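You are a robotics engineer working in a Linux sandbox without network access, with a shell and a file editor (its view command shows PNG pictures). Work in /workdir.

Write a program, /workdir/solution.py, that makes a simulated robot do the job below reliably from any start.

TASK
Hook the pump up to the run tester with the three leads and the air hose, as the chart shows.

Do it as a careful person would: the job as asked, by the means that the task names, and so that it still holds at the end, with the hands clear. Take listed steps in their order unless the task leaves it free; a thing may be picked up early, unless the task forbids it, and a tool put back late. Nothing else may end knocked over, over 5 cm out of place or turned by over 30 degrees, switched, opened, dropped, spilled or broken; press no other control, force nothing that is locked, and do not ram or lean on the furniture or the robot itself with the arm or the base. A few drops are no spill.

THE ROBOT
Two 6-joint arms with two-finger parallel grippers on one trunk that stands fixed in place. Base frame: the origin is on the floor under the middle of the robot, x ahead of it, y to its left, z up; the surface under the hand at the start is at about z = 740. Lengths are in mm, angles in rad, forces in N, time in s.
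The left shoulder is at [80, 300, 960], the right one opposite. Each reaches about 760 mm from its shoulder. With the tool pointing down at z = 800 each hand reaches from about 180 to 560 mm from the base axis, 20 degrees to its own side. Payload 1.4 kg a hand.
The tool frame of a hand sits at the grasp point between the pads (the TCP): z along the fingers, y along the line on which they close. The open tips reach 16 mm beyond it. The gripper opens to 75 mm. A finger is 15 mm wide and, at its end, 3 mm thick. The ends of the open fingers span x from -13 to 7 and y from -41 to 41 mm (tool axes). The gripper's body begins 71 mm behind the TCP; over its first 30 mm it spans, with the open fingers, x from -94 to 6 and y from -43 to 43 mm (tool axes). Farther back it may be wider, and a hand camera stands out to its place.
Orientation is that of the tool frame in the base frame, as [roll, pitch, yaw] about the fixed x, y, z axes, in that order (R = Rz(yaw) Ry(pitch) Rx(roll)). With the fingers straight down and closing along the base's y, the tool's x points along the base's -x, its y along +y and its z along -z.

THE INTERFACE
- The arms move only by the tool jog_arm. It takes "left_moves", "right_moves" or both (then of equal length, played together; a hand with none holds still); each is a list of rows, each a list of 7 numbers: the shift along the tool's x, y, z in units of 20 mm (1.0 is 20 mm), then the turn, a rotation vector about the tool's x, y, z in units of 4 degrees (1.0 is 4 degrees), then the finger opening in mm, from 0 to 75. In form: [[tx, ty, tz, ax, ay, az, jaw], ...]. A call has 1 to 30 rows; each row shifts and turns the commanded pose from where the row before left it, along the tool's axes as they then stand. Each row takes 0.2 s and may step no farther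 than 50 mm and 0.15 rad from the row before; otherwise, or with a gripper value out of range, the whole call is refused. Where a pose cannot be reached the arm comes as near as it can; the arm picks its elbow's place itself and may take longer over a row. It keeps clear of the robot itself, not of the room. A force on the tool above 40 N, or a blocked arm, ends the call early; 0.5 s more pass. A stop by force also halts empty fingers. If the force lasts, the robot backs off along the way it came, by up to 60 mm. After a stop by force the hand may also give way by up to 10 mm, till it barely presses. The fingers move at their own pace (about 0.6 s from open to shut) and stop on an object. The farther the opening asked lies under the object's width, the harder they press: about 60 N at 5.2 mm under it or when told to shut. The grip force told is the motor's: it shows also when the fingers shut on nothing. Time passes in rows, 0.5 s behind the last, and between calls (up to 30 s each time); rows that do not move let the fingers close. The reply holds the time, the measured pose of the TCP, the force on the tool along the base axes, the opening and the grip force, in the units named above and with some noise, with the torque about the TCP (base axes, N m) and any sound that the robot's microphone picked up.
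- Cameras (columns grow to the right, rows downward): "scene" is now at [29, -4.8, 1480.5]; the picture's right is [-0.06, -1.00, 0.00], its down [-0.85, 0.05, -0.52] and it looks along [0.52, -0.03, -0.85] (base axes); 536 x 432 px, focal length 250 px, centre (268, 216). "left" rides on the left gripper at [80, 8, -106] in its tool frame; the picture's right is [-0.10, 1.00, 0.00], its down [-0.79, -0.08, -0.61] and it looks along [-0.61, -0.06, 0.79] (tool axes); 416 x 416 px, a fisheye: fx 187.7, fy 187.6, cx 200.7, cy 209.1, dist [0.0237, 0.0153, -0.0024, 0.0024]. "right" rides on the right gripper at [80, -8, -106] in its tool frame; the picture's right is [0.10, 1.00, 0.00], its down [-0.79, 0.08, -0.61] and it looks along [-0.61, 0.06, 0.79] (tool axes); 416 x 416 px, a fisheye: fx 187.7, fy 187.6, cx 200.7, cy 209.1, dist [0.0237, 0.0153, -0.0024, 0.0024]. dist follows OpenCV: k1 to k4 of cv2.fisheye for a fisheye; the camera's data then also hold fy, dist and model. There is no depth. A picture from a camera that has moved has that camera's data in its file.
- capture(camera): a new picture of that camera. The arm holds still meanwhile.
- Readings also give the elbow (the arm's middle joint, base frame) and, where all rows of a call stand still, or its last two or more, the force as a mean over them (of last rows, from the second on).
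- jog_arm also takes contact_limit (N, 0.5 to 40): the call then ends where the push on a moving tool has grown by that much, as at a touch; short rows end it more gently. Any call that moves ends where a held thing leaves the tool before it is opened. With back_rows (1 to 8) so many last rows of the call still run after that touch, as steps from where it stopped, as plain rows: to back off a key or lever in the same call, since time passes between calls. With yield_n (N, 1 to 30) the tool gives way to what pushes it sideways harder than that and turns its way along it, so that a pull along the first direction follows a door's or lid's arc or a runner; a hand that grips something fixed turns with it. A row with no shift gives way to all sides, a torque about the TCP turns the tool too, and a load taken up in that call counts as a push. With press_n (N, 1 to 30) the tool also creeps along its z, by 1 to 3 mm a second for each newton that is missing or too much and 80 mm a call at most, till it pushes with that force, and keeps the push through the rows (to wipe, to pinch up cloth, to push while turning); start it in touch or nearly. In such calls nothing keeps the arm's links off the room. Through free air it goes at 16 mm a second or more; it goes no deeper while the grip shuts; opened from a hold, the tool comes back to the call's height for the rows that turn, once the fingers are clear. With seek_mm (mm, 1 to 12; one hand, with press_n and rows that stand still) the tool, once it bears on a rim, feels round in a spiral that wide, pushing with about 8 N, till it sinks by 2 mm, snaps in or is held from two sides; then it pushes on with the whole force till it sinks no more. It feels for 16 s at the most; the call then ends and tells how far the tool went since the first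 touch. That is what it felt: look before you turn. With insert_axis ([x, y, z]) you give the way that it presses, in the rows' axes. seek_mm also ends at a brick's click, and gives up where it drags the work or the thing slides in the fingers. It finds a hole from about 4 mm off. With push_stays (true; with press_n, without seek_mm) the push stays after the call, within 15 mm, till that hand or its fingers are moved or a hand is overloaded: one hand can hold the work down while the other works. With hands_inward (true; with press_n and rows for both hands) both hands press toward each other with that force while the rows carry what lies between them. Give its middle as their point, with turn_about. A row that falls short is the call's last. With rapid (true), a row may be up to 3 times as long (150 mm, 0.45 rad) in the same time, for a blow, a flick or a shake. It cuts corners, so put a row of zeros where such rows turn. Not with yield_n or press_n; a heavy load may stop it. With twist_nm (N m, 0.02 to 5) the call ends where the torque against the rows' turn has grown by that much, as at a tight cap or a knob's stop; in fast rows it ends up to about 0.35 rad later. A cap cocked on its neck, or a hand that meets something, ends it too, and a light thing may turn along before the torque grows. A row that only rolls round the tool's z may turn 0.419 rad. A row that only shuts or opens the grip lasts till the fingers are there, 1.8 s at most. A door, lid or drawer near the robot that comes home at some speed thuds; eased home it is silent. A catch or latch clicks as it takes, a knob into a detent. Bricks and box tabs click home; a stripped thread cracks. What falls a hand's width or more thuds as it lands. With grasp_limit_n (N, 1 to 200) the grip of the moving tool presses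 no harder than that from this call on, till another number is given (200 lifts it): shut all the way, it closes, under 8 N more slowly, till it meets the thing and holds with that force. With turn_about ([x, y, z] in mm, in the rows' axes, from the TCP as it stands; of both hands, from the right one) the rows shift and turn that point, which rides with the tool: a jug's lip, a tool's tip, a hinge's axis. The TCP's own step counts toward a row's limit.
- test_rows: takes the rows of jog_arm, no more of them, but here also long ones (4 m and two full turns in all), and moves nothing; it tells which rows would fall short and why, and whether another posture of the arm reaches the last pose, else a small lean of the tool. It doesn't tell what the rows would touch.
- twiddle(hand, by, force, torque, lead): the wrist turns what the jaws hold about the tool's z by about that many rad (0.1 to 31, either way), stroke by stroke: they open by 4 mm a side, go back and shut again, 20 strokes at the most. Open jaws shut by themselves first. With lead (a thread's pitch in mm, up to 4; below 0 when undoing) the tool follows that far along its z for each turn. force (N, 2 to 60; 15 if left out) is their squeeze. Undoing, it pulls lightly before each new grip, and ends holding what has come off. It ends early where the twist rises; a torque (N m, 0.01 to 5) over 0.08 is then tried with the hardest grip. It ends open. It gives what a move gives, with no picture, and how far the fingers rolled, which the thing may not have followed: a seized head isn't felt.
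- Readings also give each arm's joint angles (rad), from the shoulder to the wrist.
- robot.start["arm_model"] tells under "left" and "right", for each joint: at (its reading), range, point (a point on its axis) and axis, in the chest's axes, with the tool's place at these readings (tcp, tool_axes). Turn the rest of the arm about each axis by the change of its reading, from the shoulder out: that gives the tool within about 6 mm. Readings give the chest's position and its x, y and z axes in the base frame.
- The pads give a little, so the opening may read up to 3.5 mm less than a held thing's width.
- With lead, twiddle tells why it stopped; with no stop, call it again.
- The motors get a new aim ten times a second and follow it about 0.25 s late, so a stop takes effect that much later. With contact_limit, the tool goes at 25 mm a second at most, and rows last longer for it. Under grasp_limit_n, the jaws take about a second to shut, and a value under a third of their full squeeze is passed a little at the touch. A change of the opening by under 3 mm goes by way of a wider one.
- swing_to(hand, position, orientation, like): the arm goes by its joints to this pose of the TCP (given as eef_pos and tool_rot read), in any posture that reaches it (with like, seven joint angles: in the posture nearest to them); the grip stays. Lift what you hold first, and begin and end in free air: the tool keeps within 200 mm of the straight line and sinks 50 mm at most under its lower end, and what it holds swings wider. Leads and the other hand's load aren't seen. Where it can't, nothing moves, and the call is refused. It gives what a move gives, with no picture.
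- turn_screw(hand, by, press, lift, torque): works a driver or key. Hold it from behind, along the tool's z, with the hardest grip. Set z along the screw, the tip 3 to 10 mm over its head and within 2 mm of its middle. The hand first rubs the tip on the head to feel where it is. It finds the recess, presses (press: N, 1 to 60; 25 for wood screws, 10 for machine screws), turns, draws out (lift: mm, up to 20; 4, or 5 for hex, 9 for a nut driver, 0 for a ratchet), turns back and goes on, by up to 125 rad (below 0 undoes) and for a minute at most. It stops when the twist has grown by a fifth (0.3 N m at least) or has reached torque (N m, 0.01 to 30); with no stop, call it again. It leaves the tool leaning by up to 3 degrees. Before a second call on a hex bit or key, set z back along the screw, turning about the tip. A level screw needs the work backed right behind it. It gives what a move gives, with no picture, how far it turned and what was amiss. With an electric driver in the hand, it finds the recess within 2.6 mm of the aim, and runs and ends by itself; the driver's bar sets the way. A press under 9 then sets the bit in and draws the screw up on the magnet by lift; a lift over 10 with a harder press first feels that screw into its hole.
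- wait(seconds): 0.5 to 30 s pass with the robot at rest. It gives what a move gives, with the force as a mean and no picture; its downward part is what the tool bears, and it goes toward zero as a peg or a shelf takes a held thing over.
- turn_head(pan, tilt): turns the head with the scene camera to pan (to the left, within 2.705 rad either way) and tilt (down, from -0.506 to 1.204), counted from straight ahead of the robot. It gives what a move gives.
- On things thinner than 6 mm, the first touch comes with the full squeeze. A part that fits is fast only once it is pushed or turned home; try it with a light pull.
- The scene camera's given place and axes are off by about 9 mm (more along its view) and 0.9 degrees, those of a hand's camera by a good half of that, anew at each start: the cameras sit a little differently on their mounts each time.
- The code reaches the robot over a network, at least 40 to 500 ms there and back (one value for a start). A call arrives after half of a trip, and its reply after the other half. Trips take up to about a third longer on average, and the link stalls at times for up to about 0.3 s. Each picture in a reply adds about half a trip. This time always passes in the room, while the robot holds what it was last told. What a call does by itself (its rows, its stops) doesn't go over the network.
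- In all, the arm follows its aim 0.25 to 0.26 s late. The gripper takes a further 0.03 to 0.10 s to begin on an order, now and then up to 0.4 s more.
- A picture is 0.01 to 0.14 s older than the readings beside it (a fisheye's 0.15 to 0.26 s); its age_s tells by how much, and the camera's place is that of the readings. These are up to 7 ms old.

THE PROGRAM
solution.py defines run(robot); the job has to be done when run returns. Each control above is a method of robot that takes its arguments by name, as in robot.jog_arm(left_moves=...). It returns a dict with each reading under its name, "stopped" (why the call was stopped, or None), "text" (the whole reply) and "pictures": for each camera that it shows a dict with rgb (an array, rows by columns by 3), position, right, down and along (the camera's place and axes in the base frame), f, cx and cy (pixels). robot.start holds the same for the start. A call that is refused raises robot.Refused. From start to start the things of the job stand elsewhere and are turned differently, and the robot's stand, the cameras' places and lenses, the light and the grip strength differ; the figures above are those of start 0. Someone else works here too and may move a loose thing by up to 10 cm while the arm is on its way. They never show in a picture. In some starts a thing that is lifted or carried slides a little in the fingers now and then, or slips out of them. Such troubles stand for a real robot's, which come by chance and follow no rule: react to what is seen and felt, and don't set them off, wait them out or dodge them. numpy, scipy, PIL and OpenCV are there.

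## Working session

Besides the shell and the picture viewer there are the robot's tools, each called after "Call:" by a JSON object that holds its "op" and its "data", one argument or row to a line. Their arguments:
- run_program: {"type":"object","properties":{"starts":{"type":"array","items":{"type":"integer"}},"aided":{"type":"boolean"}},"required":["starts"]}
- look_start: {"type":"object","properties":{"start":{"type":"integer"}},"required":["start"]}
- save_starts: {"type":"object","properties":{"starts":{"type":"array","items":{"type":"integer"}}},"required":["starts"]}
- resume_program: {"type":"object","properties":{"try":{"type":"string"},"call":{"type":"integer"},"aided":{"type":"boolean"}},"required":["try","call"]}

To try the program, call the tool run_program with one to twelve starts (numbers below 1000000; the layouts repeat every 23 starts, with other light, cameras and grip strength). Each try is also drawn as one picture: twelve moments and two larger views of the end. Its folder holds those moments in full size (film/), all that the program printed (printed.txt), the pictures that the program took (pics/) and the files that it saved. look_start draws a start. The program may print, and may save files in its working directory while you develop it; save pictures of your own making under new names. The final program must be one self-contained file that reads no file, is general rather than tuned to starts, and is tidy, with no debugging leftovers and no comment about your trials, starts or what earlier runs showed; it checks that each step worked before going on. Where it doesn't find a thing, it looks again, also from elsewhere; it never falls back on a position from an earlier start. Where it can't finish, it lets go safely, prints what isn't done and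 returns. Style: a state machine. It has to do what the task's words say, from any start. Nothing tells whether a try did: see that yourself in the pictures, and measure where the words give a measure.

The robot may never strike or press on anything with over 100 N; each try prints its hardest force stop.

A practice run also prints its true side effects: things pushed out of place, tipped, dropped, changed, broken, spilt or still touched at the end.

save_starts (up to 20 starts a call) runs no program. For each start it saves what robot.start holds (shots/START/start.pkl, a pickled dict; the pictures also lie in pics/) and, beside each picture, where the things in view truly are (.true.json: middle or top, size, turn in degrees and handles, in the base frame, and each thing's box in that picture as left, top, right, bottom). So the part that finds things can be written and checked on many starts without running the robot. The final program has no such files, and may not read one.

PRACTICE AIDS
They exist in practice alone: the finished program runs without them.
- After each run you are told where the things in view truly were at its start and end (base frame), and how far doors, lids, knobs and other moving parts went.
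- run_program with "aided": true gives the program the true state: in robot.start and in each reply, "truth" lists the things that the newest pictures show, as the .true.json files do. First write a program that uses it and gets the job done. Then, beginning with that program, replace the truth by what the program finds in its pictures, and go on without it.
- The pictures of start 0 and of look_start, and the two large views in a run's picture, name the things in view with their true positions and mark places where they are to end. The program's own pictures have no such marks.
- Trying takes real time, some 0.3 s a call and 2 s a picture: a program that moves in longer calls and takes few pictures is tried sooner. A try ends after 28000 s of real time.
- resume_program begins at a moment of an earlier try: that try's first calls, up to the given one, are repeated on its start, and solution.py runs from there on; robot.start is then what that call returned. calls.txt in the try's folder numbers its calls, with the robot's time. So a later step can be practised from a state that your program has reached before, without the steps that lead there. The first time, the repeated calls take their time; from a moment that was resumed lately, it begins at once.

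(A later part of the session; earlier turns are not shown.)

```bash
cd /workdir; sed -n 1,480p src/g_job.py
```

```text
# ------------------------------------------------------------------ the job

class Job:
    """The state machine.  Each state is a method that returns the next one."""
    TABLE_AREA = (130, -700), (720, 700)
    AIMS = (0, 0.7), (0, 4), (2.5, 2), (-2.5, 2)  # across and up from the socket's middle, try by try
    MOST_SETBACKS = 14
    MOST_ROUNDS = 80

    def __init__(self, robot):
        self.robot = robot
        self.panels = make_panels()
        self.arms = [Arm(robot, name) for name in ('left', 'right')]
        self.leads = make_leads(*self.panels)
        self.scene_fix = np.eye(4)
        self.scene = self.planner = self.aim = self.plan = self.socket = None
        self.lead = self.leads[0]
        self.rounds = self.misses = 0

    def run(self):
        ways_out = {self.find_panels: self.give_up, self.calibrate: self.give_up, self.give_up: None,
                    self.enter: self.withdraw, self.push: self.withdraw,
                    self.bring: self.set_aside, self.measure: self.set_aside, self.withdraw: self.set_aside,
                    self.set_aside: self.put_down, self.lay_down: self.put_down, self.get_clear: self.survey}
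        state = self.find_panels
        while state:
            try:
                state = state()
            except (Setback, self.robot.Refused) as trouble:
                print(f'{state.__name__}: {trouble}')
                self.lead.setbacks += 1
                state = ways_out.get(state, self.get_clear)

    # what the states share

    def solids(self):
        plugs = [(lead.socket(panel), [(-38, 0, -8, 8, -8, 8)]) for lead in self.leads for panel in lead.plugged]
        return [ROBOT, *((panel.pose, panel.solids) for panel in self.panels if panel.pose is not None), *plugs]

    def park(self, *arms):
        for arm in arms or self.arms:
            if distance(arm.pose, arm.parking) > 40:
                arm.travel(arm.parking, self.solids(), 30, 45)

    def park_other(self, arm):
        self.park(self.arms[arm is self.arms[0]])

    def look_over(self):
        view = View(self.robot.capture(camera='scene')['pictures']['scene'])
        view.pose = self.scene_fix @ view.pose
        return view

    def go_to_any(self, arm, poses, costs, margin):
        """Go to the cheapest of these poses that the arm reaches in the clear; tells whether there was one."""
        poses = np.array(poses)
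        angles, room = arm.solve(poses)
        able = np.flatnonzero((room > 0.08) & (lowest(poses, arm.jaw) > 30))
        able = able[arm.clearance(angles[able], arm.jaw, self.solids()) > margin]
        if not len(able):
            return False
        costs = np.array(costs, float) + 6 * np.abs(angles - arm.angles).max(1)
        arm.travel(poses[able[costs[able].argmin()]], self.solids(), margin)
        return True

    def face_panel(self, arm, panel, yaw, lean, roll, slope, margin=25, nearest=160):
        """Bring the camera as near to a panel as the hand allows, from one direction."""
        ranges = range(nearest, nearest + 180, 15)
        axes = turn(z=yaw) @ hand(lean, roll)
        eyes = [panel.pose @ shift(*panel.middle) @ turn(z=yaw) @ turn(y=slope) @ shift(-back) for back in ranges]
        return self.go_to_any(arm, [shift(*eye[:3, 3] - carry(axes, EYE)) @ axes for eye in eyes], ranges, margin)

    def sight_panel(self, arm, panel, search):
        """Measure a panel with the hand's camera and refit the calibration."""
        view, guess = arm.look(), panel.pose
        if search:
            about = shift(*panel.middle)
            guess = panel.search(view, [guess @ about @ shift(x) @ turn(x=roll) @ inv(about)
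                                        for x in range(-30, 31, 15) for roll in (-5, 0, 5)], 60, 45)[1]
        found, match = panel.align(view, guess, (2, 1, 0.5))
        if match > 0.85:
            arm.sightings.append((panel, arm.angles, inv(view.pose) @ found))
            refit(self.arms, self.panels)

    def sight_fingers(self, arm):
        """Find the camera's seat from how the fingertips show against bare mat."""
        places = [(x, arm.side * y) for x in range(260, 420, 30) for y in range(0, 460, 30)]
        space = self.scene.space()
        for _ in range(4):
            patches = np.array([[(x + 25, y + aside) for aside in (-50, 0, 50)] for x, y in places], float)
            costs = -np.minimum(self.scene.at(space, patches).min(1), 70)
            arm.jaw = 70.0
            self.go_to_any(arm, [shift(*place, TABLE + 65) @ hand() for place in places], costs, 45)
            arm.tips = []
            for opening in (70, 45, 22):
                arm.grip(opening)
                arm.sight_tips()
            refit(self.arms, self.panels)
            if (np.linalg.norm(arm.tip_errors(), axis=1) < 1.1).sum() >= 5:
                return
            places = [place for place in places if np.linalg.norm(place - arm.pose[:2, 3]) > 50]

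    def look_down(self, arm, place, heights=(180, 215, 260), facing=None):
        """The table about a place as the hand's camera sees it from above, or None if it cannot."""
        self.park_other(arm)
        ways = np.array(list(product(range(-150, 181, 30), (0, -15, 15), heights, (0, 13, 24))), float)
        yaws, leans, heights, slants = ways.T
        backs = heights * np.tan(np.radians(leans + slants))
        poses = np.array([shift(*place, TABLE) @ turn(z=yaw) @ shift(*[-back, 0, height] - carry(hand(lean), EYE))
                          @ hand(lean) for yaw, lean, back, height in zip(yaws, leans, backs, heights)])
        around = [[*place, TABLE + 7]] + 14 * np.array([[1, 0, 0], [-1, 0, 0], [0, 1, 0], [0, -1, 0]])
        hidden = shaded(carry(poses, [EYE]), around, self.solids()[1:]).mean(1)
        costs = 0.15 * heights + 50 * np.abs(backs) / heights + 0.1 * np.abs(leans) + 200 * hidden
        if facing is not None:
            costs += 6 * (1 - np.cos(np.radians(yaws - facing)))
        if not self.go_to_any(arm, poses, costs, 18):
            return None
        ground = Ground(arm.look(), np.subtract(place, 300), np.add(place, 300), self.leads, self.solids()[1:])
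        arm.balance = ground.balance
        return ground

    def look_closely(self, arm, plug):
        """The arm that got a view of a plug, the given one if it can, and that view."""
        for arm in sorted(self.arms, key=lambda other: other is not arm):
            ground = self.look_down(arm, (plug @ shift(-12))[:2, 3], facing=heading(plug))
            if ground:
                return arm, ground
        self.lead.phantoms.append(plug)
        raise Setback(f'no view of the {self.lead.name}')

    def aim_at(self, plugs, ground):
        """Settle the plug to look at closely, and the arm that looks.  One that lies against a panel goes first."""
        plugs = [plug for plug in plugs if self.gap(plug) < 45][:1] or plugs
        plans = [(self.planner.choose(self.lead, plug, self.arms, ground), plug) for plug in plugs]
        plan, plug = min(plans, key=lambda pair: pair[0].cost if pair[0] else np.inf)
        self.aim = plan.arm if plan else self.arms[int(plug[1, 3] < 0)], plug

    def gap(self, plug):
        """The distance of a plug's middle from the pump or the tester."""
        return min(np.linalg.norm(np.clip(local, box[:, 0], box[:, 1]) - local) for panel in self.panels
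                   for local in [(inv(panel.pose) @ plug @ shift(-12))[:3, 3]]
                   for box in np.reshape(panel.solids, (-1, 3, 2)))

    def delay(self, lead, plugs):
        """Leads near the panels go first; those that are hemmed in or gave trouble go later."""
        hemmed = sum(self.scene.crowding(plug, 2 * lead.radius, 2 * lead.radius + 11) for plug in plugs)
        return (min((self.gap(plug) for plug in plugs), default=400) + 100 * hemmed + 60 * lead.setbacks
                - 200 * len(lead.plugged) - 100 * (lead is self.lead and self.rounds > 1))

    def held(self):
        """The pose of the plug in the fingers."""
        return self.plan.arm.pose @ inv(self.plan.grasp)

    def bear(self, shoulder, force=0):
        """Aim the held plug at a place in the socket's frame and push it inward; tells of an early stop.

        A hard push slants downward, along the fingers, which spares the soft wrist.
        """
        pose = self.socket @ shift(*shoulder)
        push = pose[:3, :3] @ [force, 0, min(0, 10 - force)]
        return self.plan.arm.press(pose @ self.plan.grasp, push, carry(pose, [PIN / 2, 0, 0]))

    def shoulder(self):
        """Where the held plug's shoulder is in the socket's frame."""
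        return (inv(self.socket) @ self.held())[:3, 3]

    # the states

    def find_panels(self):
        for arm in self.arms:
            arm.move(shift(-90, 0, max(0, 930 - arm.pose[2, 3])) @ arm.pose @ turn(y=-10), 35)
            self.park(arm)
        pan, tilt = self.robot.start['head pan, tilt']
        for aside, down in ((0, 0), (0.3, -0.1), (-0.3, -0.1), (0, -0.25)):
            if aside or down:
                self.robot.turn_head(pan=pan + aside, tilt=tilt + down)
            view = self.look_over()
            found = [panel.search(view, [shift(x, 0, TABLE + panel.height) for x in range(340, 720, 5)], 600, 0)
                     for panel in self.panels]
            if min(score for score, _ in found) > 0.6:
                for panel, (_, pose) in zip(self.panels, found):
                    panel.pose = pose
                self.scene = Ground(view, *self.TABLE_AREA, self.leads, self.solids()[1:])
                return self.calibrate
        raise Setback('the pump and the tester are not both in sight')

    def calibrate(self):
        """Each hand looks at its fingertips, at its own panel from many sides, and at the other one."""
        first_seen = np.mean([panel.pose[:2, 3] for panel in self.panels], 0)
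        for arm, (own, other) in zip(self.arms, (self.panels, self.panels[::-1])):
            self.sight_fingers(arm)
            arm.jaw = 75.0
            for direction in ((0, 47, 0, 25), (30, 50, 20, 22), (-25, 42, 20, 32), (-30, 50, -20, 22),
                              (25, 42, -20, 32), (0, 66, 0, 10), (0, 30, 0, 42)):
                unsure = len(arm.sightings) < 2
                if self.face_panel(arm, own, *direction, 50 if unsure else 25):
                    self.sight_panel(arm, own, unsure)
            if len(arm.sightings) < 3:
                raise Setback(f'the {arm.name} hand does not see its panel')
            for yaw in (-10, -35):
                if self.face_panel(arm, other, yaw * arm.side, 47, 0, 25, 50):
                    self.sight_panel(arm, other, True)
            self.park(arm)
        self.scene_fix = shift(*np.mean([panel.pose[:2, 3] for panel in self.panels], 0) - first_seen)
        self.planner = Planner(self.arms, self.leads, self.solids())
        return self.survey

    def survey(self):
        """Look over the table and settle which plug to take next."""
        self.plan = None
        self.rounds += 1
        if self.rounds > self.MOST_ROUNDS:
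            return self.give_up
        self.park()
        if any('pop' in arm.sounds for arm in self.arms) or not any(lead.wanting for lead in self.leads):
            return self.verify
        hopeful = [lead for lead in self.leads if lead.wanting and lead.setbacks < self.MOST_SETBACKS]
        if not hopeful:
            return self.give_up
        self.planner.solids = self.solids()
        self.planner.scene = self.scene = Ground(self.look_over(), *self.TABLE_AREA, self.leads, self.solids()[1:])
        plugs = {lead: self.scene.loose_plugs(lead) for lead in hopeful}
        self.lead = min(hopeful, key=lambda lead: self.delay(lead, plugs[lead]))
        if not plugs[self.lead]:
            return self.search
        self.aim_at(plugs[self.lead], self.scene)
        return self.inspect

    def search(self):
        """Look for the lead's plugs with the hands' cameras, from several places."""
        for arm in self.arms:
            for x, y in ((380, 40), (430, 280), (400, 500)):
                ground = self.look_down(arm, (x, y * arm.side), (240, 280, 320))
                plugs = ground and ground.loose_plugs(self.lead)
                if plugs:
                    self.aim_at(plugs, ground)
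                    return self.inspect
        return self.fish

    def fish(self):
        """With no plug to be seen, draw the lead out by its cable where a plug may be hidden."""
        lead = self.lead
        strands = sorted(self.scene.strands(lead), key=lambda pose: np.hypot(pose[0, 3] - 390, pose[1, 3] / 3))
        ends = [*lead.phantoms, *strands[-1:]]
        if not ends:
            raise Setback(f'the {lead.name} is not in sight')
        end = ends[self.rounds % len(ends)]
        arm, ground = self.look_closely(self.arms[int(end[1, 3] < 0)], end)
        self.plan = cheapest(self.planner.pulling(lead, end, [arm], ground, 0))
        if not self.plan:
            raise Setback(f'no way to grasp the {lead.name}')
        return self.pick

    def inspect(self):
        """Measure the plug from close by and plan the grasp anew."""
        lead, (arm, plug) = self.lead, self.aim
        for _ in range(4):
            arm, ground = self.look_closely(arm, plug)
            found = [(distance(pose @ shift(-12), plug @ shift(-12)), score, pose) for score, pose in ground.plugs(lead)]
            found = [(strayed, score, pose) for strayed, score, pose in found if score > (0.6 if strayed > 30 else 0.5)]
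            if not found:
                break
            strayed, _, plug = min(found, key=lambda candidate: candidate[0] - 300 * candidate[1])
            if strayed > 40:
                continue
            plan = self.planner.choose(lead, plug, self.arms, ground)
            if not plan:
                lead.phantoms.append(plug)
                raise Setback(f'no way to grasp the {lead.name}')
            own = plan if plan.arm is arm else self.planner.choose(lead, plug, [arm], ground)
            if own and own.cost < plan.cost + 15:
                self.plan = own
                return self.pick
            arm = plan.arm
        lead.phantoms.append(plug)
        raise Setback(f'no plug of the {lead.name} lies here')

    def pick(self):
        """Set the fingertips on the table beside the handle, shut them and lift."""
        plan, arm = self.plan, self.plan.arm
        self.planner.failures.append((plan.kind, plan.handle))
        goal = plan.handle @ plan.grasp
        arm.jaw = plan.opening
        arm.travel(shift(z=45) @ goal, self.solids())
        arm.move(shift(z=17) @ goal)
        arm.settle(shift(z=15) @ goal, 1.0, 2)
        if arm.touch_down(goal) > 7:
            raise Setback('the fingers came down on something')
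        arm.press(arm.pose, [0, 0, -4], carry(arm.pose, [0, 0, 16]))
        touch, height = arm.angles, (arm.pose - goal)[2, 3]
        arm.grip(0)
        if not max(0.8, plan.width - 4.5) < arm.opening < plan.width + 0.3:
            raise Setback(f'the fingers shut to {arm.opening} mm')
        if abs(height) < 5:
            arm.touches.append(touch)
        if plan.kind == 'plug':
            tool = inv(plan.handle) @ arm.pose
            grasp = grasp_for(plan.width, 0, np.degrees(np.arctan2(tool[0, 2], -tool[2, 2])))
            plan.grasp = shift(tool[0, 3] - grasp[0, 3]) @ grasp
        self.lead.phantoms.clear()
        arm.move(shift(z=25 if plan.kind == 'pull' else 50) @ arm.pose)
        return self.bring if plan.kind == 'plug' else self.lay_down

    def lay_down(self):
        """Carry what is held to the target; a plug comes in pin first, so that its cable trails."""
        plan, arm = self.plan, self.plan.arm
        goal = plan.target @ plan.grasp
        if plan.kind == 'pull':
            arm.travel(shift(z=25) @ goal, self.solids(), step=18, height=25)
        else:
            arm.travel(plan.target @ RUN_UP @ plan.grasp, self.solids(), step=22)
        arm.move(shift(z=10) @ goal)
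        arm.touch_down(goal)
        return self.get_clear

    def bring(self):
        plan = self.plan
        self.socket, self.misses = self.lead.socket(plan.panel), 0
        plan.arm.travel(self.socket @ shift(-PIN - 35, 0, 35) @ plan.grasp, self.solids(), step=22)
        return self.measure

    def measure(self):
        """Hold the plug before its socket, and measure both in one picture."""
        lead, plan, arm, panel = self.lead, self.plan, self.plan.arm, self.plan.panel
        for _ in range(2):
            arm.move(self.socket @ shift(-PIN - 12) @ plan.grasp)
            view = arm.look()
            seat = seat_of(view, arm.balance, lead, self.held())
            if seat is None:
                raise Setback('the plug does not show between the fingers')
            plan.grasp = inv(seat) @ plan.grasp
            if not np.isfinite(strain(arm, (self.socket @ plan.grasp)[None], 13, self.solids()[:3], 2, (0,))[0]):
                raise Setback('the plug sits too far askew')
            if abs(rotvec(seat)[1]) < 3:
                break
        for guess in (panel.pose, panel.search(view, [panel.pose], 12, 12)[1]):
            found, match = panel.align(view, guess, (1.5, 0.5), 30)
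            place = carry(found, [0, -panel.sockets[lead.labels[panel]], 0])
            error = place + arm.stretch * (place - view.pose[:3, 3]) - lead.socket(panel)[:3, 3]
            if match > 0.7 and np.linalg.norm(error) < 13:
                self.socket = shift(*error) @ lead.socket(panel)
                break
        return self.enter

    def enter(self):
        """Slide the pin into the socket's mouth, and feel whether it is held there."""
        arm, aim = self.plan.arm, self.AIMS[self.misses]
        arm.sounds = [sound for sound in arm.sounds if sound == 'pop']
        for before, tolerance in ((8, 1.0), (4, 0.6)):
            arm.settle(self.socket @ shift(-PIN - before, *aim) @ self.plan.grasp, tolerance, 2)
        goal = (-3, *aim)
        for force in (0, 5, 9):
            self.bear(goal, force)
            depth, across, up = self.shoulder()
            if not arm.latched and (abs(across) > 4.5 or not -4.5 < up < 6):
                return self.withdraw
            goal = depth + 2, across, up
        return self.push if arm.latched or depth > -9 else self.withdraw

    def push(self):
        """Push harder and harder, till the plug snaps home, and ease off."""
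        arm, (_, across, up) = self.plan.arm, self.shoulder()
        for force in (12, 15, 18, 22):
            if arm.latched or self.bear((self.shoulder()[0] + 2, across, up), force):
                break
        self.bear((self.shoulder()[0] - 5, across / 2, up / 2))
        return self.release if arm.latched else self.withdraw

    def withdraw(self):
        """Back out along the socket's axis, for another try if one is left."""
        self.plan.arm.move(shift(*-(PIN + 12 + self.shoulder()[0]) * self.socket[:3, 0]) @ self.plan.arm.pose, 6)
        self.misses += 1
        if self.misses == len(self.AIMS):
            raise Setback('the plug does not go home')
        return self.measure

    def release(self):
        self.lead.plugged.add(self.plan.panel)
        self.planner.failures.pop()
        self.plan.arm.grip(self.plan.width + 6)
        self.plan.arm.move(shift(-14, 0, 50) @ self.plan.arm.pose)
        refit(self.arms, self.panels)
        return self.survey

    def set_aside(self):
        """Choose a good spot for a plug that has to be taken up afresh."""
        plan = self.plan
        if plan.arm.opening < 2:
            return self.get_clear
        costs = self.planner.spots(self.lead, self.held())
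        cost, plan.target = self.planner.landing(plan.arm, plan.grasp, shift(z=plan.width / 2) @ SPOTS, costs, RUN_UP)
        return self.lay_down if np.isfinite(cost) else self.put_down

    def put_down(self):
        """Lower what is held where it is, or a little farther from the panels."""
        arm = self.plan.arm
        if arm.opening > 0.8:
            down = shift(z=-lowest(arm.pose, 0)) @ arm.pose
            goals = np.array([shift(-back, 0, 0) @ down for back in range(0, 130, 20)])
            goal = goals[np.isfinite(strain(arm, goals, 22, self.solids(), 8)).argmax()]
            arm.move(shift((goal - down)[0, 3]) @ arm.pose)
            arm.move(shift(z=15) @ goal)
            arm.touch_down(goal)
        return self.get_clear

    def get_clear(self):
        """Let go and lift the hands."""
        for arm in self.arms:
            if distance(arm.pose, arm.parking) > 40:
                if arm.jaw == 0:
                    arm.grip(max(arm.opening + 10, 18))
                arm.rise(50)
        return self.survey

    def verify(self):
        """See that each plug still sits in its socket."""
        along, across = np.mgrid[-22:-5:2, -3:4:1.5]
        body = np.stack([along, across, 0 * along], -1)
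        for arm, panel in zip(self.arms, self.panels):
            arm.jaw, arm.sounds = 75.0, []
            if self.face_panel(arm, panel, 0, 20, 0, 48, nearest=250):
                view = arm.look()
                for lead in self.leads:
                    rgb = view.sample(view.rgb, carry(lead.socket(panel), body))
                    if panel in lead.plugged and lead.tint(hues_of(rgb * arm.balance)).mean() < 0.15:
                        print(f'verify: the {lead.name} has come out of {lead.labels[panel]}')
                        lead.plugged.remove(panel)
            self.park(arm)
        if any(lead.wanting for lead in self.leads):
            return self.survey
        print('All eight plugs are home.')
        return None

    def give_up(self):
        for lead in self.leads:
            for panel in lead.wanting:
                print(f'Not done: the {lead.name} is not in {lead.labels[panel]}.')
        self.park()
```

```bash
cd /workdir; sed -n 481,1000p src/g_job.py; cat src/z_run.py
```

```text
def run(robot):
    Job(robot).run()
```

```bash
cd /workdir; cat src/c_panel.py src/d_plugs.py; head -c 1500 src/y_faces.py | cut -c1-200; tail -n 30 src/y_faces.py | cut -c1-200
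```

```text
# ------------------------------------------------------------------- panels

class Panel:
    """A front panel.  Its frame is that of its leftmost socket."""

    def __init__(self, face, left, top, sockets, height, solids):
        picture = cv2.imdecode(np.frombuffer(base64.b64decode(face), np.uint8), cv2.IMREAD_COLOR)
        self.rgb = picture[..., ::-1].astype(np.float32)
        self.left, self.top, self.sockets, self.height, self.solids = left, top, sockets, height, solids
        self.points = self.grid(1)
        self.middle = self.points.mean((0, 1))
        self.pose = None

    def grid(self, step, wide=0, high=0):
        rows, columns = self.rgb.shape[:2]
        z, y = np.meshgrid(self.top - np.arange(-high, rows + high, step),
                           self.left - np.arange(-wide, columns + wide, step), indexing='ij')
        return np.stack([np.zeros_like(y), y, z], -1).astype(float)

    def search(self, view, guesses, wide, high):
        """The best match within wide and high of any guessed pose, and its score."""
        size = view.pixel_size(guesses[len(guesses) // 2][:3, 3])
        step = max(2, int(size))
        face = blur(self.rgb, 0.8 * size)[::step, ::step]
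        points = self.grid(step, wide, high)
        best = -1, None
        for guess in guesses:
            scores = cv2.matchTemplate(view.sample(view.rgb, carry(guess, points)), face, cv2.TM_CCOEFF_NORMED)
            _, score, _, (column, row) = cv2.minMaxLoc(scores)
            if score > best[0]:
                best = score, guess @ shift(0, wide - column * step, high - row * step)
        return best

    def align(self, view, pose, blurs, trust=0.0):
        """Fit the face to the picture; trust holds its turn near the given one."""
        start = pose
        for sigma in blurs:
            image = blur(gray(view.rgb), sigma)
            size = view.pixel_size(carry(pose, self.middle))
            face = blur(gray(self.rgb), np.sqrt(max(0, (sigma ** 2 + 0.4) * size ** 2 - 0.4)))
            down, across = np.gradient(face)
            ridge = cv2.Laplacian(blur(face, 0.8), -1)
            weights = np.ones_like(face)
            for _ in range(12):
                world = carry(pose, self.points)
                seen = view.sample(view.free, world) > 0.99
                if seen.mean() < 0.15:
                    return pose, 0.0
                points, value, weight = self.points[seen], face[seen], weights[seen]
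                found = view.sample(image, world, cv2.INTER_CUBIC)[seen]
                plane = np.column_stack([np.ones(len(points)), points[:, 1:] / 100])
                light = np.column_stack([plane * value[:, None], plane, ridge[seen]])
                for _ in range(2):
                    gains = np.linalg.lstsq(light * weight[:, None], found * weight, rcond=None)[0]
                    error = found - light @ gains
                    spread = 2.2 * np.median(np.abs(error)) + 0.12 * abs(gains[0]) * value.std() + 0.1
                    weight = 1 / (1 + (error / spread) ** 2)
                weights[seen] = weight
                sight = points - (inv(pose) @ view.pose)[:3, 3]
                slope = np.column_stack([np.zeros(len(points)), across[seen], down[seen]])
                slope[:, 0] = -(slope * sight).sum(1) / sight[:, 0]
                slope *= (plane @ gains[:3])[:, None]
                system = np.hstack([slope, np.radians(np.cross(points, slope)), light]) * (weight / spread)[:, None]
                hold = trust * np.eye(3, system.shape[1], 3)
                step = np.linalg.lstsq(np.vstack([system, hold]),
                                       np.r_[error * weight / spread, trust * rotvec(inv(pose) @ start)], rcond=None)[0]
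                pose = pose @ shift(*step[:3]) @ turn(*step[3:6])
                if np.abs(step[:6]).max() < 0.02:
                    break
        covariance = np.cov(found, value, aweights=weight)
        match = covariance[0, 1] / np.sqrt(covariance[0, 0] * covariance[1, 1] + 1e-9)
        return pose, match


def make_panels():
    """Solids are boxes in the panel's frame: x from, to, y from, to, z from, to."""
    pump = Panel(PUMP_FACE, 18, 33, {'U1': 0, 'U2': 28, 'Z2': 56, 'OUT': 88}, 60,
                 [(0, 120, -110, 20, -60, 36), (-10, 125, -162, 62, -60, -46), (8, 120, -160, 52, -60, 170)])
    tester = Panel(TESTER_FACE, 32, 84, {'START': 0, 'LINE': 36, 'NEUTRAL': 72, 'FLOW': 120}, 62,
                   [(0, 190, -158, 36, -62, 90), (15, 110, 30, 60, -62, 0)])
    return pump, tester


# -------------------------------------------------------------------- leads

PIN = 14.0
MAT = np.array([65, 120, 115], np.float32)
MAT_HUE = np.array([-0.478, -0.043], np.float32)


@dataclass(eq=False)
class Lead:
    """A lead or hose: its hue beside the mat's, its plugs' outline and its two sockets."""
    name: str
    hue: tuple
    outline: tuple
    labels: dict
    plugged: set = field(default_factory=set)
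    phantoms: list = field(default_factory=list)
    setbacks: int = 0

    @property
    def radius(self):
        return max(self.outline[1])

    @property
    def thickness(self):
        return 2 * self.outline[1][-1]

    @property
    def wanting(self):
        return [panel for panel in self.labels if panel not in self.plugged]

    def socket(self, panel):
        return panel.pose @ shift(y=-panel.sockets[self.labels[panel]])

    def tint(self, hues):
        """From 0 to 1: how much of this lead's colour each pixel holds."""
        ratio = (hues[..., 0] + 1j * hues[..., 1]) / complex(*self.hue)
        share = np.clip(1.5 * ratio.real - 0.25, 0, 1) * np.clip(2.2 - np.abs(np.angle(ratio)) / 0.17, 0, 1)
        return share.astype(np.float32)


def make_leads(pump, tester):
    """The chart.  An outline is the radius at distances behind the shoulder."""
    banana = (0, 24, 28, 36, 38), (6.5, 6.5, 3, 3, 2)
    coupling = (0, 4, 5, 17, 18, 24, 27, 36), (6.5, 6.5, 8, 8, 6.5, 6.5, 4, 3.5)
    return [Lead('red lead', (1.35, 0.07), banana, {pump: 'U1', tester: 'LINE'}),
            Lead('blue lead', (0.19, 0.76), banana, {pump: 'U2', tester: 'NEUTRAL'}),
            Lead('purple lead', (0.68, 0.6), banana, {pump: 'Z2', tester: 'START'}),
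            Lead('air hose', (0.41, -0.72), coupling, {pump: 'OUT', tester: 'FLOW'})]


def hues_of(rgb):
    """Each pixel's colour, less its brightness, counted from the mat's."""
    return (rgb[..., [0, 2]] - rgb[..., 1:2]) / (rgb.mean(-1, keepdims=True) + 15) - MAT_HUE


def corners(box):
    return np.array(list(product(*np.reshape(box, (3, 2)))), float)


def filled(vertices):
    """Points on all the lines between the corners of a convex part."""
    first, second = np.triu_indices(len(vertices), 1)
    part = np.array([0.25, 0.5, 0.75])[:, None, None]
    points = np.vstack([vertices, *(vertices[first] * part + vertices[second] * (1 - part))])
    return points[np.sort(np.unique(np.round(points / 12), axis=0, return_index=True)[1])]


def blot(mask, pixels):
    cv2.fillConvexPoly(mask, cv2.convexHull(pixels.round().astype(np.int32)), 0)


class Ground:
    """A piece of the table as a view shows it, seen from above at 1 px a mm."""

    def __init__(self, view, low, high, leads, solids):
        self.view, self.low = view, np.round(low)
        y, x = np.mgrid[0:int(high[1] - low[1]), 0:int(high[0] - low[0])]
        points = np.stack([x + self.low[0], y + self.low[1], np.full(x.shape, TABLE + 7)], -1)
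        rgb = np.maximum(view.sample(view.rgb, points, cv2.INTER_CUBIC), 0)
        self.seen = view.sample(view.free, points) > 0.99
        green = self.seen & (rgb[..., 1] > 1.3 * rgb[..., 0]) & (np.abs(rgb[..., 2] / (rgb[..., 1] + 1) - 0.96) < 0.2)
        self.balance = MAT / np.median(rgb[green], 0) if green.sum() > 500 else np.ones(3, np.float32)
        rgb *= self.balance
        hues = hues_of(rgb)
        self.tints = {lead: lead.tint(hues) for lead in leads}
        self.cables = np.max(list(self.tints.values()), 0)
        self.thin = {lead: cv2.morphologyEx(tint, cv2.MORPH_TOPHAT, cv2.getStructuringElement(
            cv2.MORPH_ELLIPSE, (int(lead.thickness + 4) | 1,) * 2)) for lead, tint in self.tints.items()}
        self.metal = np.clip((rgb.min(2) - 75) / 50, 0, 1)
        self.things = (blur(np.linalg.norm(hues, axis=2), 1) > 0.17).astype(np.float32)
        hidden = shaded(view.pose[:3, 3], points[::3, ::3], solids)
        self.open = blur(cv2.resize(1 - hidden.astype(np.float32), x.shape[::-1]), 7)

    def at(self, image, points, beyond=0.0):
        """What a map holds at a 2D array of points."""
        return cv2.remap(image, (points[..., :2] - self.low).astype(np.float32), None, cv2.INTER_LINEAR,
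                         borderValue=beyond)

    def space(self, lead=None):
        """The distance from the nearest thing, leaving out a lead."""
        taken = self.things > 0.5
        if lead:
            taken &= cv2.dilate(self.tints[lead], np.ones((9, 9))) < 0.2
        return cv2.distanceTransform((~taken & self.seen).astype(np.uint8), cv2.DIST_L2, 5)

    def crowding(self, handle, width, opening):
        """From 0 to 1: how much cable lies where the fingertips would come down and close."""
        near = width / 2 + 1.5 + self.view.pixel_size(handle[:3, 3])
        along, across = np.mgrid[-26:-2:2, near:max(near, opening / 2 + 4) + 0.1:1]
        shares = [self.at(self.cables, carry(handle, np.stack([along, side * across, 0 * along], -1))).mean()
                  for side in (1, -1)]
        return min(1.0, 3 * max(shares))

    def plugs(self, lead):
        """The lead's plugs that lie here, as (score, pose), the best first."""
        smooth = blur(self.tints[lead], 4.5)
        peaks = (smooth == cv2.dilate(smooth, np.ones((15, 15)))) & (smooth > 0.33) & (self.open > 0.25)
        crossed = np.max([thin for other, thin in self.thin.items() if other is not lead], 0)
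        found = [self.fit_plug(lead, self.low + [column, row], crossed)
                 for row, column in sorted(np.argwhere(peaks), key=lambda peak: -smooth[tuple(peak)])[:14]]
        kept = []
        for score, pose in sorted(found, key=lambda plug: -plug[0]):
            if score > 0.45 and all(distance(pose @ shift(-12), other @ shift(-12)) > 11 for _, other in kept):
                kept.append((score, pose))
        return kept

    def loose_plugs(self, lead):
        """The likeliest plugs, as many as the lead has loose, less those that a close look has ruled out."""
        return [pose for score, pose in self.plugs(lead)
                if score > 0.6 and all(distance(pose, phantom) > 25 for phantom in lead.phantoms)][:len(lead.wanting)]

    def fit_plug(self, lead, middle, crossed):
        """The best match of a plug near a place; a misfit counts less where a cable plainly crosses."""
        size = self.view.pixel_size(np.r_[middle, TABLE])
        least = self.tints[lead] * self.seen
        most = np.where(self.seen, least - np.float32(max(0, 0.75 - size / 4)) * self.thin[lead], 0.6)
        across, along = np.mgrid[-12:12.1:1.5, -42:16.1:1.5]
        soft = np.hypot(0.55 * size, 0.5) / 1.5
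        radius = np.interp(-along, *lead.outline)
        body = blur(np.clip((radius - np.abs(across)) / 1.5 + 0.5, 0, 1) * np.clip(0.5 - along / 1.5, 0, 1), soft).ravel()
        pin = blur(((np.abs(across) < 2.5) & (along > 1) & (along < PIN)).astype(float), soft).ravel()
        pin = pin / pin.sum() - (along.ravel() > 0) / (along > 0).sum()
        weights = np.where((np.abs(across) > lead.radius + 1) | (along < -36), 0.45, 1 + (along > 2)).ravel()
        local = (along + 12 + 1j * across).ravel()
        place, angle = complex(*middle), 0.0
        for reach, angles in ((5, np.arange(0, 360, 15)), (2.4, np.arange(-9, 10, 3)), (0.8, np.arange(-3, 4))):
            steps = np.linspace(-reach, reach, 5)
            places, angles = (a.ravel() for a in np.meshgrid(place + (steps + 1j * steps[:, None]), angle + angles))
            points = places[:, None] + np.exp(1j * np.radians(angles))[:, None] * local
            points = np.stack([points.real, points.imag], -1)
            misfit = (np.maximum(body - self.at(least, points), 0) ** 2 * (1 - 0.7 * self.at(crossed, points))
                      + np.maximum(self.at(most, points, 0.6) - body, 0) ** 2)
            scores = (0.85 - misfit @ weights / (body ** 2 @ weights)
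                      + np.clip(self.at(self.metal, points) @ pin, 0, 0.5) * 0.5)
            best = scores.argmax()
            place, angle = places[best], angles[best]
        return scores[best], shift(place.real, place.imag, TABLE + lead.radius) @ turn(z=angle) @ shift(12)

    def strands(self, lead):
        """Handles along the lead's cable: poses like those of a plug lying in its place."""
        tint = blur(self.tints[lead], 1.5) * (self.open > 0.9)
        down, across = np.gradient(tint)
        double = blur(across ** 2 - down ** 2, 6) + 2j * blur(across * down, 6)
        straight = np.abs(double) > 0.6 * blur(across ** 2 + down ** 2, 6)
        middles = np.argwhere((tint > 0.25) & straight & (tint >= cv2.dilate(tint, np.ones((3, 3))) - 0.03))
        kept = []
        for row, column in sorted(middles, key=lambda middle: -tint[tuple(middle)]):
            if all(np.hypot(row - other[0], column - other[1]) > 22 for other in kept):
                kept.append((row, column))
        return [shift(*self.low + [column, row], TABLE + lead.thickness / 2)
                @ turn(z=np.angle(double[row, column], deg=True) / 2 + 90) @ shift(12) for row, column in kept]


def seat_of(view, balance, lead, plug):
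    """How a held plug lies off its expected pose, by its outline from behind; None if it is not there."""
    z, y = np.mgrid[20:-20:-0.25, 15:-15:-0.25]
    rgb = view.sample(view.rgb, carry(plug, np.stack([0 * z - 12, y, z], -1)), cv2.INTER_CUBIC)
    rgb, core = np.maximum(rgb, 0) * balance, np.hypot(y, z + 1) < 6
    if lead.tint(hues_of(rgb))[core].mean() < 0.3:
        return None
    colour = np.add(lead.hue, MAT_HUE)
    share = (rgb[..., [0, 2]] - rgb[..., 1:2]) @ colour / (colour @ colour) / (rgb.mean(-1) + 40)
    share = np.clip(share / max(np.percentile(share[core], 30), 0.1), 0, 1).astype(np.float32)
    eye = (inv(plug) @ view.pose)[:3, 3]
    z, y, along = z[24:-24, 12:-12, None], y[24:-24, 12:-12, None], np.arange(0, 30, 2)
    best = -1, None
    for pitch in range(-16, 23, 2):
        tilted = shift(-12) @ turn(y=pitch) @ shift(12)
        sights = carry(tilted, np.outer(along, [-1, 0, 0])) - eye
        scales = (-12 - eye[0]) / sights[:, 0]
        discs = eye + sights * scales[:, None]
        outline = (np.interp(along, *lead.outline) * scales - np.hypot(y - discs[:, 1], z - discs[:, 2])).max(-1)
        for inside in (outline - 0.4, outline, outline + 0.4):
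            edge = inside * np.exp(-inside ** 2)
            edge = np.where(edge > 0, edge / edge[edge > 0].sum(), -edge / edge[edge < 0].sum())
            _, score, _, (_, row) = cv2.minMaxLoc(cv2.matchTemplate(share, edge.astype(np.float32), cv2.TM_CCORR))
            score -= 0.07 * (pitch != 0)
            if score > best[0]:
                best = score, shift(z=6 - row / 4) @ tilted
    return best[1]


# --------------------------------------------- the two front panels, 1 px a mm

PUMP_FACE = """
/9j/4AAQSkZJRgABAQAAAQABAAD/2wBDAAYEBQYFBAYGBQYHBwYIChAKCgkJChQODwwQFxQYGBcUFhYaHSUfGhsjHBYWICwgIyYnKSopGR8tMC0oMCUo
KSj/2wBDAQcHBwoIChMKChMoGhYaKCgoKCgoKCgoKCgoKCgoKCgoKCgoKCgoKCgoKCgoKCgoKCgoKCgoKCgoKCgoKCgoKCj/wAARCAAwAH8DASIAAhEB
AxEB/8QAHAAAAQUBAQEAAAAAAAAAAAAABQABAgMGBAcI/8QAMxAAAQMEAQMCBQMBCQAAAAAAAQIDBAAFBhESEyExB1EUFkFhkxVVcSIXMjVSY4GhscH/
xAAaAQEAAgMBAAAAAAAAAAAAAAAAAgMBBAUG/8QAIxEAAgIBAwMFAAAAAAAAAAAAAAECEQMEEzEFElIUMlGRsf/aAAwDAQACEQMRAD8AyPp9ZpGW5H+m
LuLkUdNTnUCeXj6arc2701jzrxcrZHyWV8Tb+PW3GGv6hsaPKgHoASfUAkjywv8A8r0gTF4nn+SS7lAnORbkhpUd2Owp0KKUkFJ14NSKmzAPYxZ2LK9c
3sqmpYaeWxwEPa1KT50AfH3o8z6WCTYRdIuRyFMqY66AqOASOOxvvXbFaftPpVdGbjAlpnXRchcdhEdTi08z2CtD+n/ethicxMr06Q0GZLLsaF0XUvsq
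bIUEd9bHegs8qawdlrCo2R3PIJTLLqUlTbccLIJOh9aIXX05iWt+1sysmmBdyXwZ1GBG9b79+1aKRbJd39CokaAyt6SGUOBtI7q4q2QPvqlPuDmVX/FP
062XJCLW4ZEtUiOpsI0nXEb8n+KCzDwcYtU27s29GRXRvruKZYfdg8WnVjyEq33olM9M3Y+WwLKL88UyY63i6WhtPE+NUfsl2GSZmzOv8O5RUxXyi3Qk
w1htB8dRata3WouwV/arYux7wX/+xSxZ5lkWDxMfeWibeb0tCUdRTrMDm2kfdW64X8bsrMGDKTkN1f8AjEF1ppqAVL4Dyoj6Ct96i30y8hYx6WzcWrKg
B2Y6xGWvr/UNggePeqsyy8ORbfbrDCmxYklstuzRBWVMtDsUpGt7NLABiemUW446q8W7Jn345ZU6jbAG9A9jXnGIW97IbuuE7OWwlKCorCd+K+krCzAj
YAtm0IkJhtRnEpMhsoWTo7JBr539MGFSchmR0nipyO4kK9ia1Ndklj08pxdNFmFKU0mG2MStkh9TLeUcnU72OA768696scwqA1HZfXkqg09vpq6f97Xt
RcWW5zINstq7emKYaiVSeQ0oaPjXfvVtrtV0LloiyYXRat61KU8VghY+mhXlH1HUc7v4dHZh4mbRi0CTGkqt+RrkOMoKykN+1ZzHn1uFwPOFQB13r1
Zq+zP9E0Y+jTo6NorfkXOWk/6cChHRzHbUVN3WYgnzp4Gs0dFywCVamuI6yV/wDdNToyUobSdTXFQ6wvP96ezP8AQ0Y+jWK0AlaSld7uKknmCvI/OlZ0
ChhBbYvlxbbPzUKwK5hrO3XDTrEZ1q+z3y6vZIUsiu82hRVa4ZUSSWUEk+fhUefJX00scH/Bj/g2h7e0LnL2vpYGaD0cRdsLN0mbY5K8/bXVrUhKoYKk
pJyeYqbum/oJ7KvsZextQ6OReASTwN8uWOrbNeaujqMtGyu7TVJ54PEV09F4tDklTCJLJdSvdkbPzuqvBepLAhSkrmsApHHxTj8qb+TsbcOjmw6N4obL
YuksNniU44dlNHRnB9ISfwiuox71Z5CXFMSWlhtG2sBJylOcZIxXoq62pEXukvslgq2AoDO0rqHXV9jL2NqHRyr4M4PpCR+EUfBnB89wkfhFdNOobH42
JTSgkAkpQSB/xVnFcjS2EvMJSptXIlGPzp7GXsbMOjkA6M4HpCR+EVY2/QcSEwW0TXlAq2slIrqgab+rT2VnnvlV4+kazLPkf1lWKC+I5b025CLL1b79
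Kn3lxxu1KLOdrd8MeyqzpxcShizrXnZS7k4GeHCvEa30+ppKVylEBIBG7NcWhIqnINtTphU1Ck928y5t+NtVEaCpV1jmTbVXBZYGUlWKmi8aKD++wNvO
fk1Yz7Klp1ZpZuTv0PkPY2doNq5U5IVlwZbN5gtmyqUnYP8AhQscONbOytIaiYRA7h4/Jk5++s+rVul1ykyVPqL6RgL3asipHh1YP6xfuzWXbIafNZTV
yUP3S3sSOMZRJUCcA16eHWn/AOsV7s1En6q0pcWtiY9vUjlltXCiTTCJWmXks22ahLoCErUGQVflVDFbab7ilMnM1yUUrVtcSM8jVinUmkG22UJcAQ0c
oAbVwNMa1Bo1maZTagl88drdq51SlnreYGbe1GAWXJCgkhsZVjz8KjaFlJS3It/xqd0rKA6nCsGmuau0s5KRIXIKnkeSotq4UHVulxMMoSD3QRgr3as4
pXFUQqul8/s+B/u12Wy/uiD/ALCPyFcE6R9QW28xIbdufU6tDmVDYIxXfLMP2RB/2EfkKv8AqjpE09rUG7eVq8lOSarPDSwg47sORj5h89WlpAMHBHAk
g1Sp0LYg4F7h0kAjivhgnJrSKVCY2nZt/wD8PdZInOO/F7pACQrj6sHkedLCsmmXBdGh3U8tpJQ684nyMc9n18auho21IliVGMmM+FhaVNLAwePIY9dS
Yem4URUwtuPqEoK3oURxzzOcVbIUlpTYJM0GzSnoyu5y04zuvLRzJORzpzz1gZt8CExLktOMnexyy1lZzkZxjj56uU6at7QjiIHIu5SUgskDaB57XDjX
gNH2sL2wqVvRwSve8UDjwHq40KUjFs0uwh5oOSlqcAW44UHxfPg+YGrqDqjTzMfdRZOENqLeyEnOR5qDoy0EJSBJCBzQHThR6z66YdD2QrQsNPBaNrCg
5g5PnoQv4MxqcxvWNsJzjC0lJ7DVG98s59o1bWm2MWxlTccuK2jtKU4rJJqpe+WX9o1llRFkRWJKUiSw06ByC0g4rw702/zQIvuhU/5o9lPi/wDtNfaF
QFcbJEP8sY9wP0pO8cP0XH9wP0qRqG/XKDqHdd2tswspQkNoSsgn6Q51Bk6kvMCPcVLuIkvIeDEdAjDJJGc4Fa0ks9+8kT0ZH9wP0pDZIfntbHuB+lVL
2u7xIDZil1BajlbqUxgcLBx42eQrSWude39TRIsq6NqYcjCQtCGU4yfNmmkWQBZoRJCbbHJHPDI4f8UveOIf5XH9wP0qfriQ/E0renorq2XkrGytBwRx
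FGtpciP0XKlR5K0Sd00d4lXjcSM8aKIsg944votj3A/SjvDG81rY9wP0rMI1Dd7TebpOfmPPWndJYcSpWdyooyFD76g22bcLpdrSy4q8XBpcAuluHK3a
idryiSauktmyXZYaPKtsdPtZH6Ud5InoyP7gfpWggRzG09GbU1LZO9BKJTu8cHHzqqt1Hq+5Wi4vRmrVvWh8m9skg8OOcVNIshCyxB/LI/uB+lTktLSA
A0oAcAAnlSMauuEhpCGobRkrIKfEVs7OMk9vCvFOrryxNSiZbWlR92FqcabVwOCcU0iySA+kYSl0D1A0hW6DgrWD1E1J05qly5Te5bhEMJ4oyEqSQSrJ
4cfVg025fvF/7VZaoWR9459Yvto3rn1ivxU01hJdyuC9SzIrT0wMMpSQGGkqAz9ImvneZ5kvHklFWejFiU1bN5vV/WK/FS7xz6xXbWDYv7/gi/M37a5y
VKSAcZSNrGSPVUGTeblBdUGrima0llMhxQQMoGeI4eqvDH+rZZNrQv8Ap1fjRX8nSt6v6xXbShxw/wARXbXMbPqS5zrm1EWsDuhzfNkJ/g9VdJa+TT7K
9ni+bPNkeOarg5ZMSjHUmeu8c+sV20CkpRyr6RwF+aPZStq2HErAzsnNHzR7KbQhYLnx3JCX3bdGW8OS1Jye2vQXVAc3ggsbedraxxz11V0oq2wWQubQ
UtQt8baWMKOyPG9tKi7JQsLRDZSoDZBAwQOqq3BopbFHtMcjz4cqJPipejyDlaCoiqpmw2FphxlNsUppxISpC5C1Ageomp4paWwBYthjTY6rW0pmYAH0
lRO3gYFVz1gsDm4/ZOxuG902W31pIT1cDVjg0U1MDoimIMBMOFHLbKV7Y2nCs59pqz7+ufUI+81U0lLYLfv655mED76Tv679QjtqpxSEYpbBbG+uE5Md
BPXmqyQ6X31ukBJUc4FMoqXYEI4VFTCZQ4txKEha+ClAcT7al0GvNn8TF5Fbis6QySh/iVbdktzbiltw2ErVnaIQONKxZ4MdtxDEVltDnBYSgAK9tWR5
ZPAU3gRlJBHWDXH+2+P+Te/PshN2yK2tC22W0rQnYSoJAIHUKmJGykClorth8TFhlqguTMsspqmxacKaKcK9JyFPkikpeYFFAJVJrWRcounJL1lRtzAP
FGMmrygHHCqgZPo0m3ubYS5qJtSJG1hO0MEitbRSUfIFpw500UtQHNL1ddXt9IjEWHHUbSVAEhPilPnJNdLNLk0lVuwIaSlpKgKPW0i5xdNS3rG3vJyR
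4gAyarejObfJ2ny5qNtSJIWQnaTgkeytdmkpfFAKKKKgCg0UlCnOem+ZdImn2O9qnUMrXh5bfMCqboInXaSuc3LW87BSAUqcycK9RrrjzTbzZbebS42e
aVDINNjx2Yze7jMttI6kJwK1q4olcj6KU0VkoUtJS1SDvMKKKKoA0lFFQC5ooooBRS0UUAUUUUA2koooANJmiioAJozRRQDSaM0UUAZozRRQBS5oooBK
UUUUB//Z"""
```

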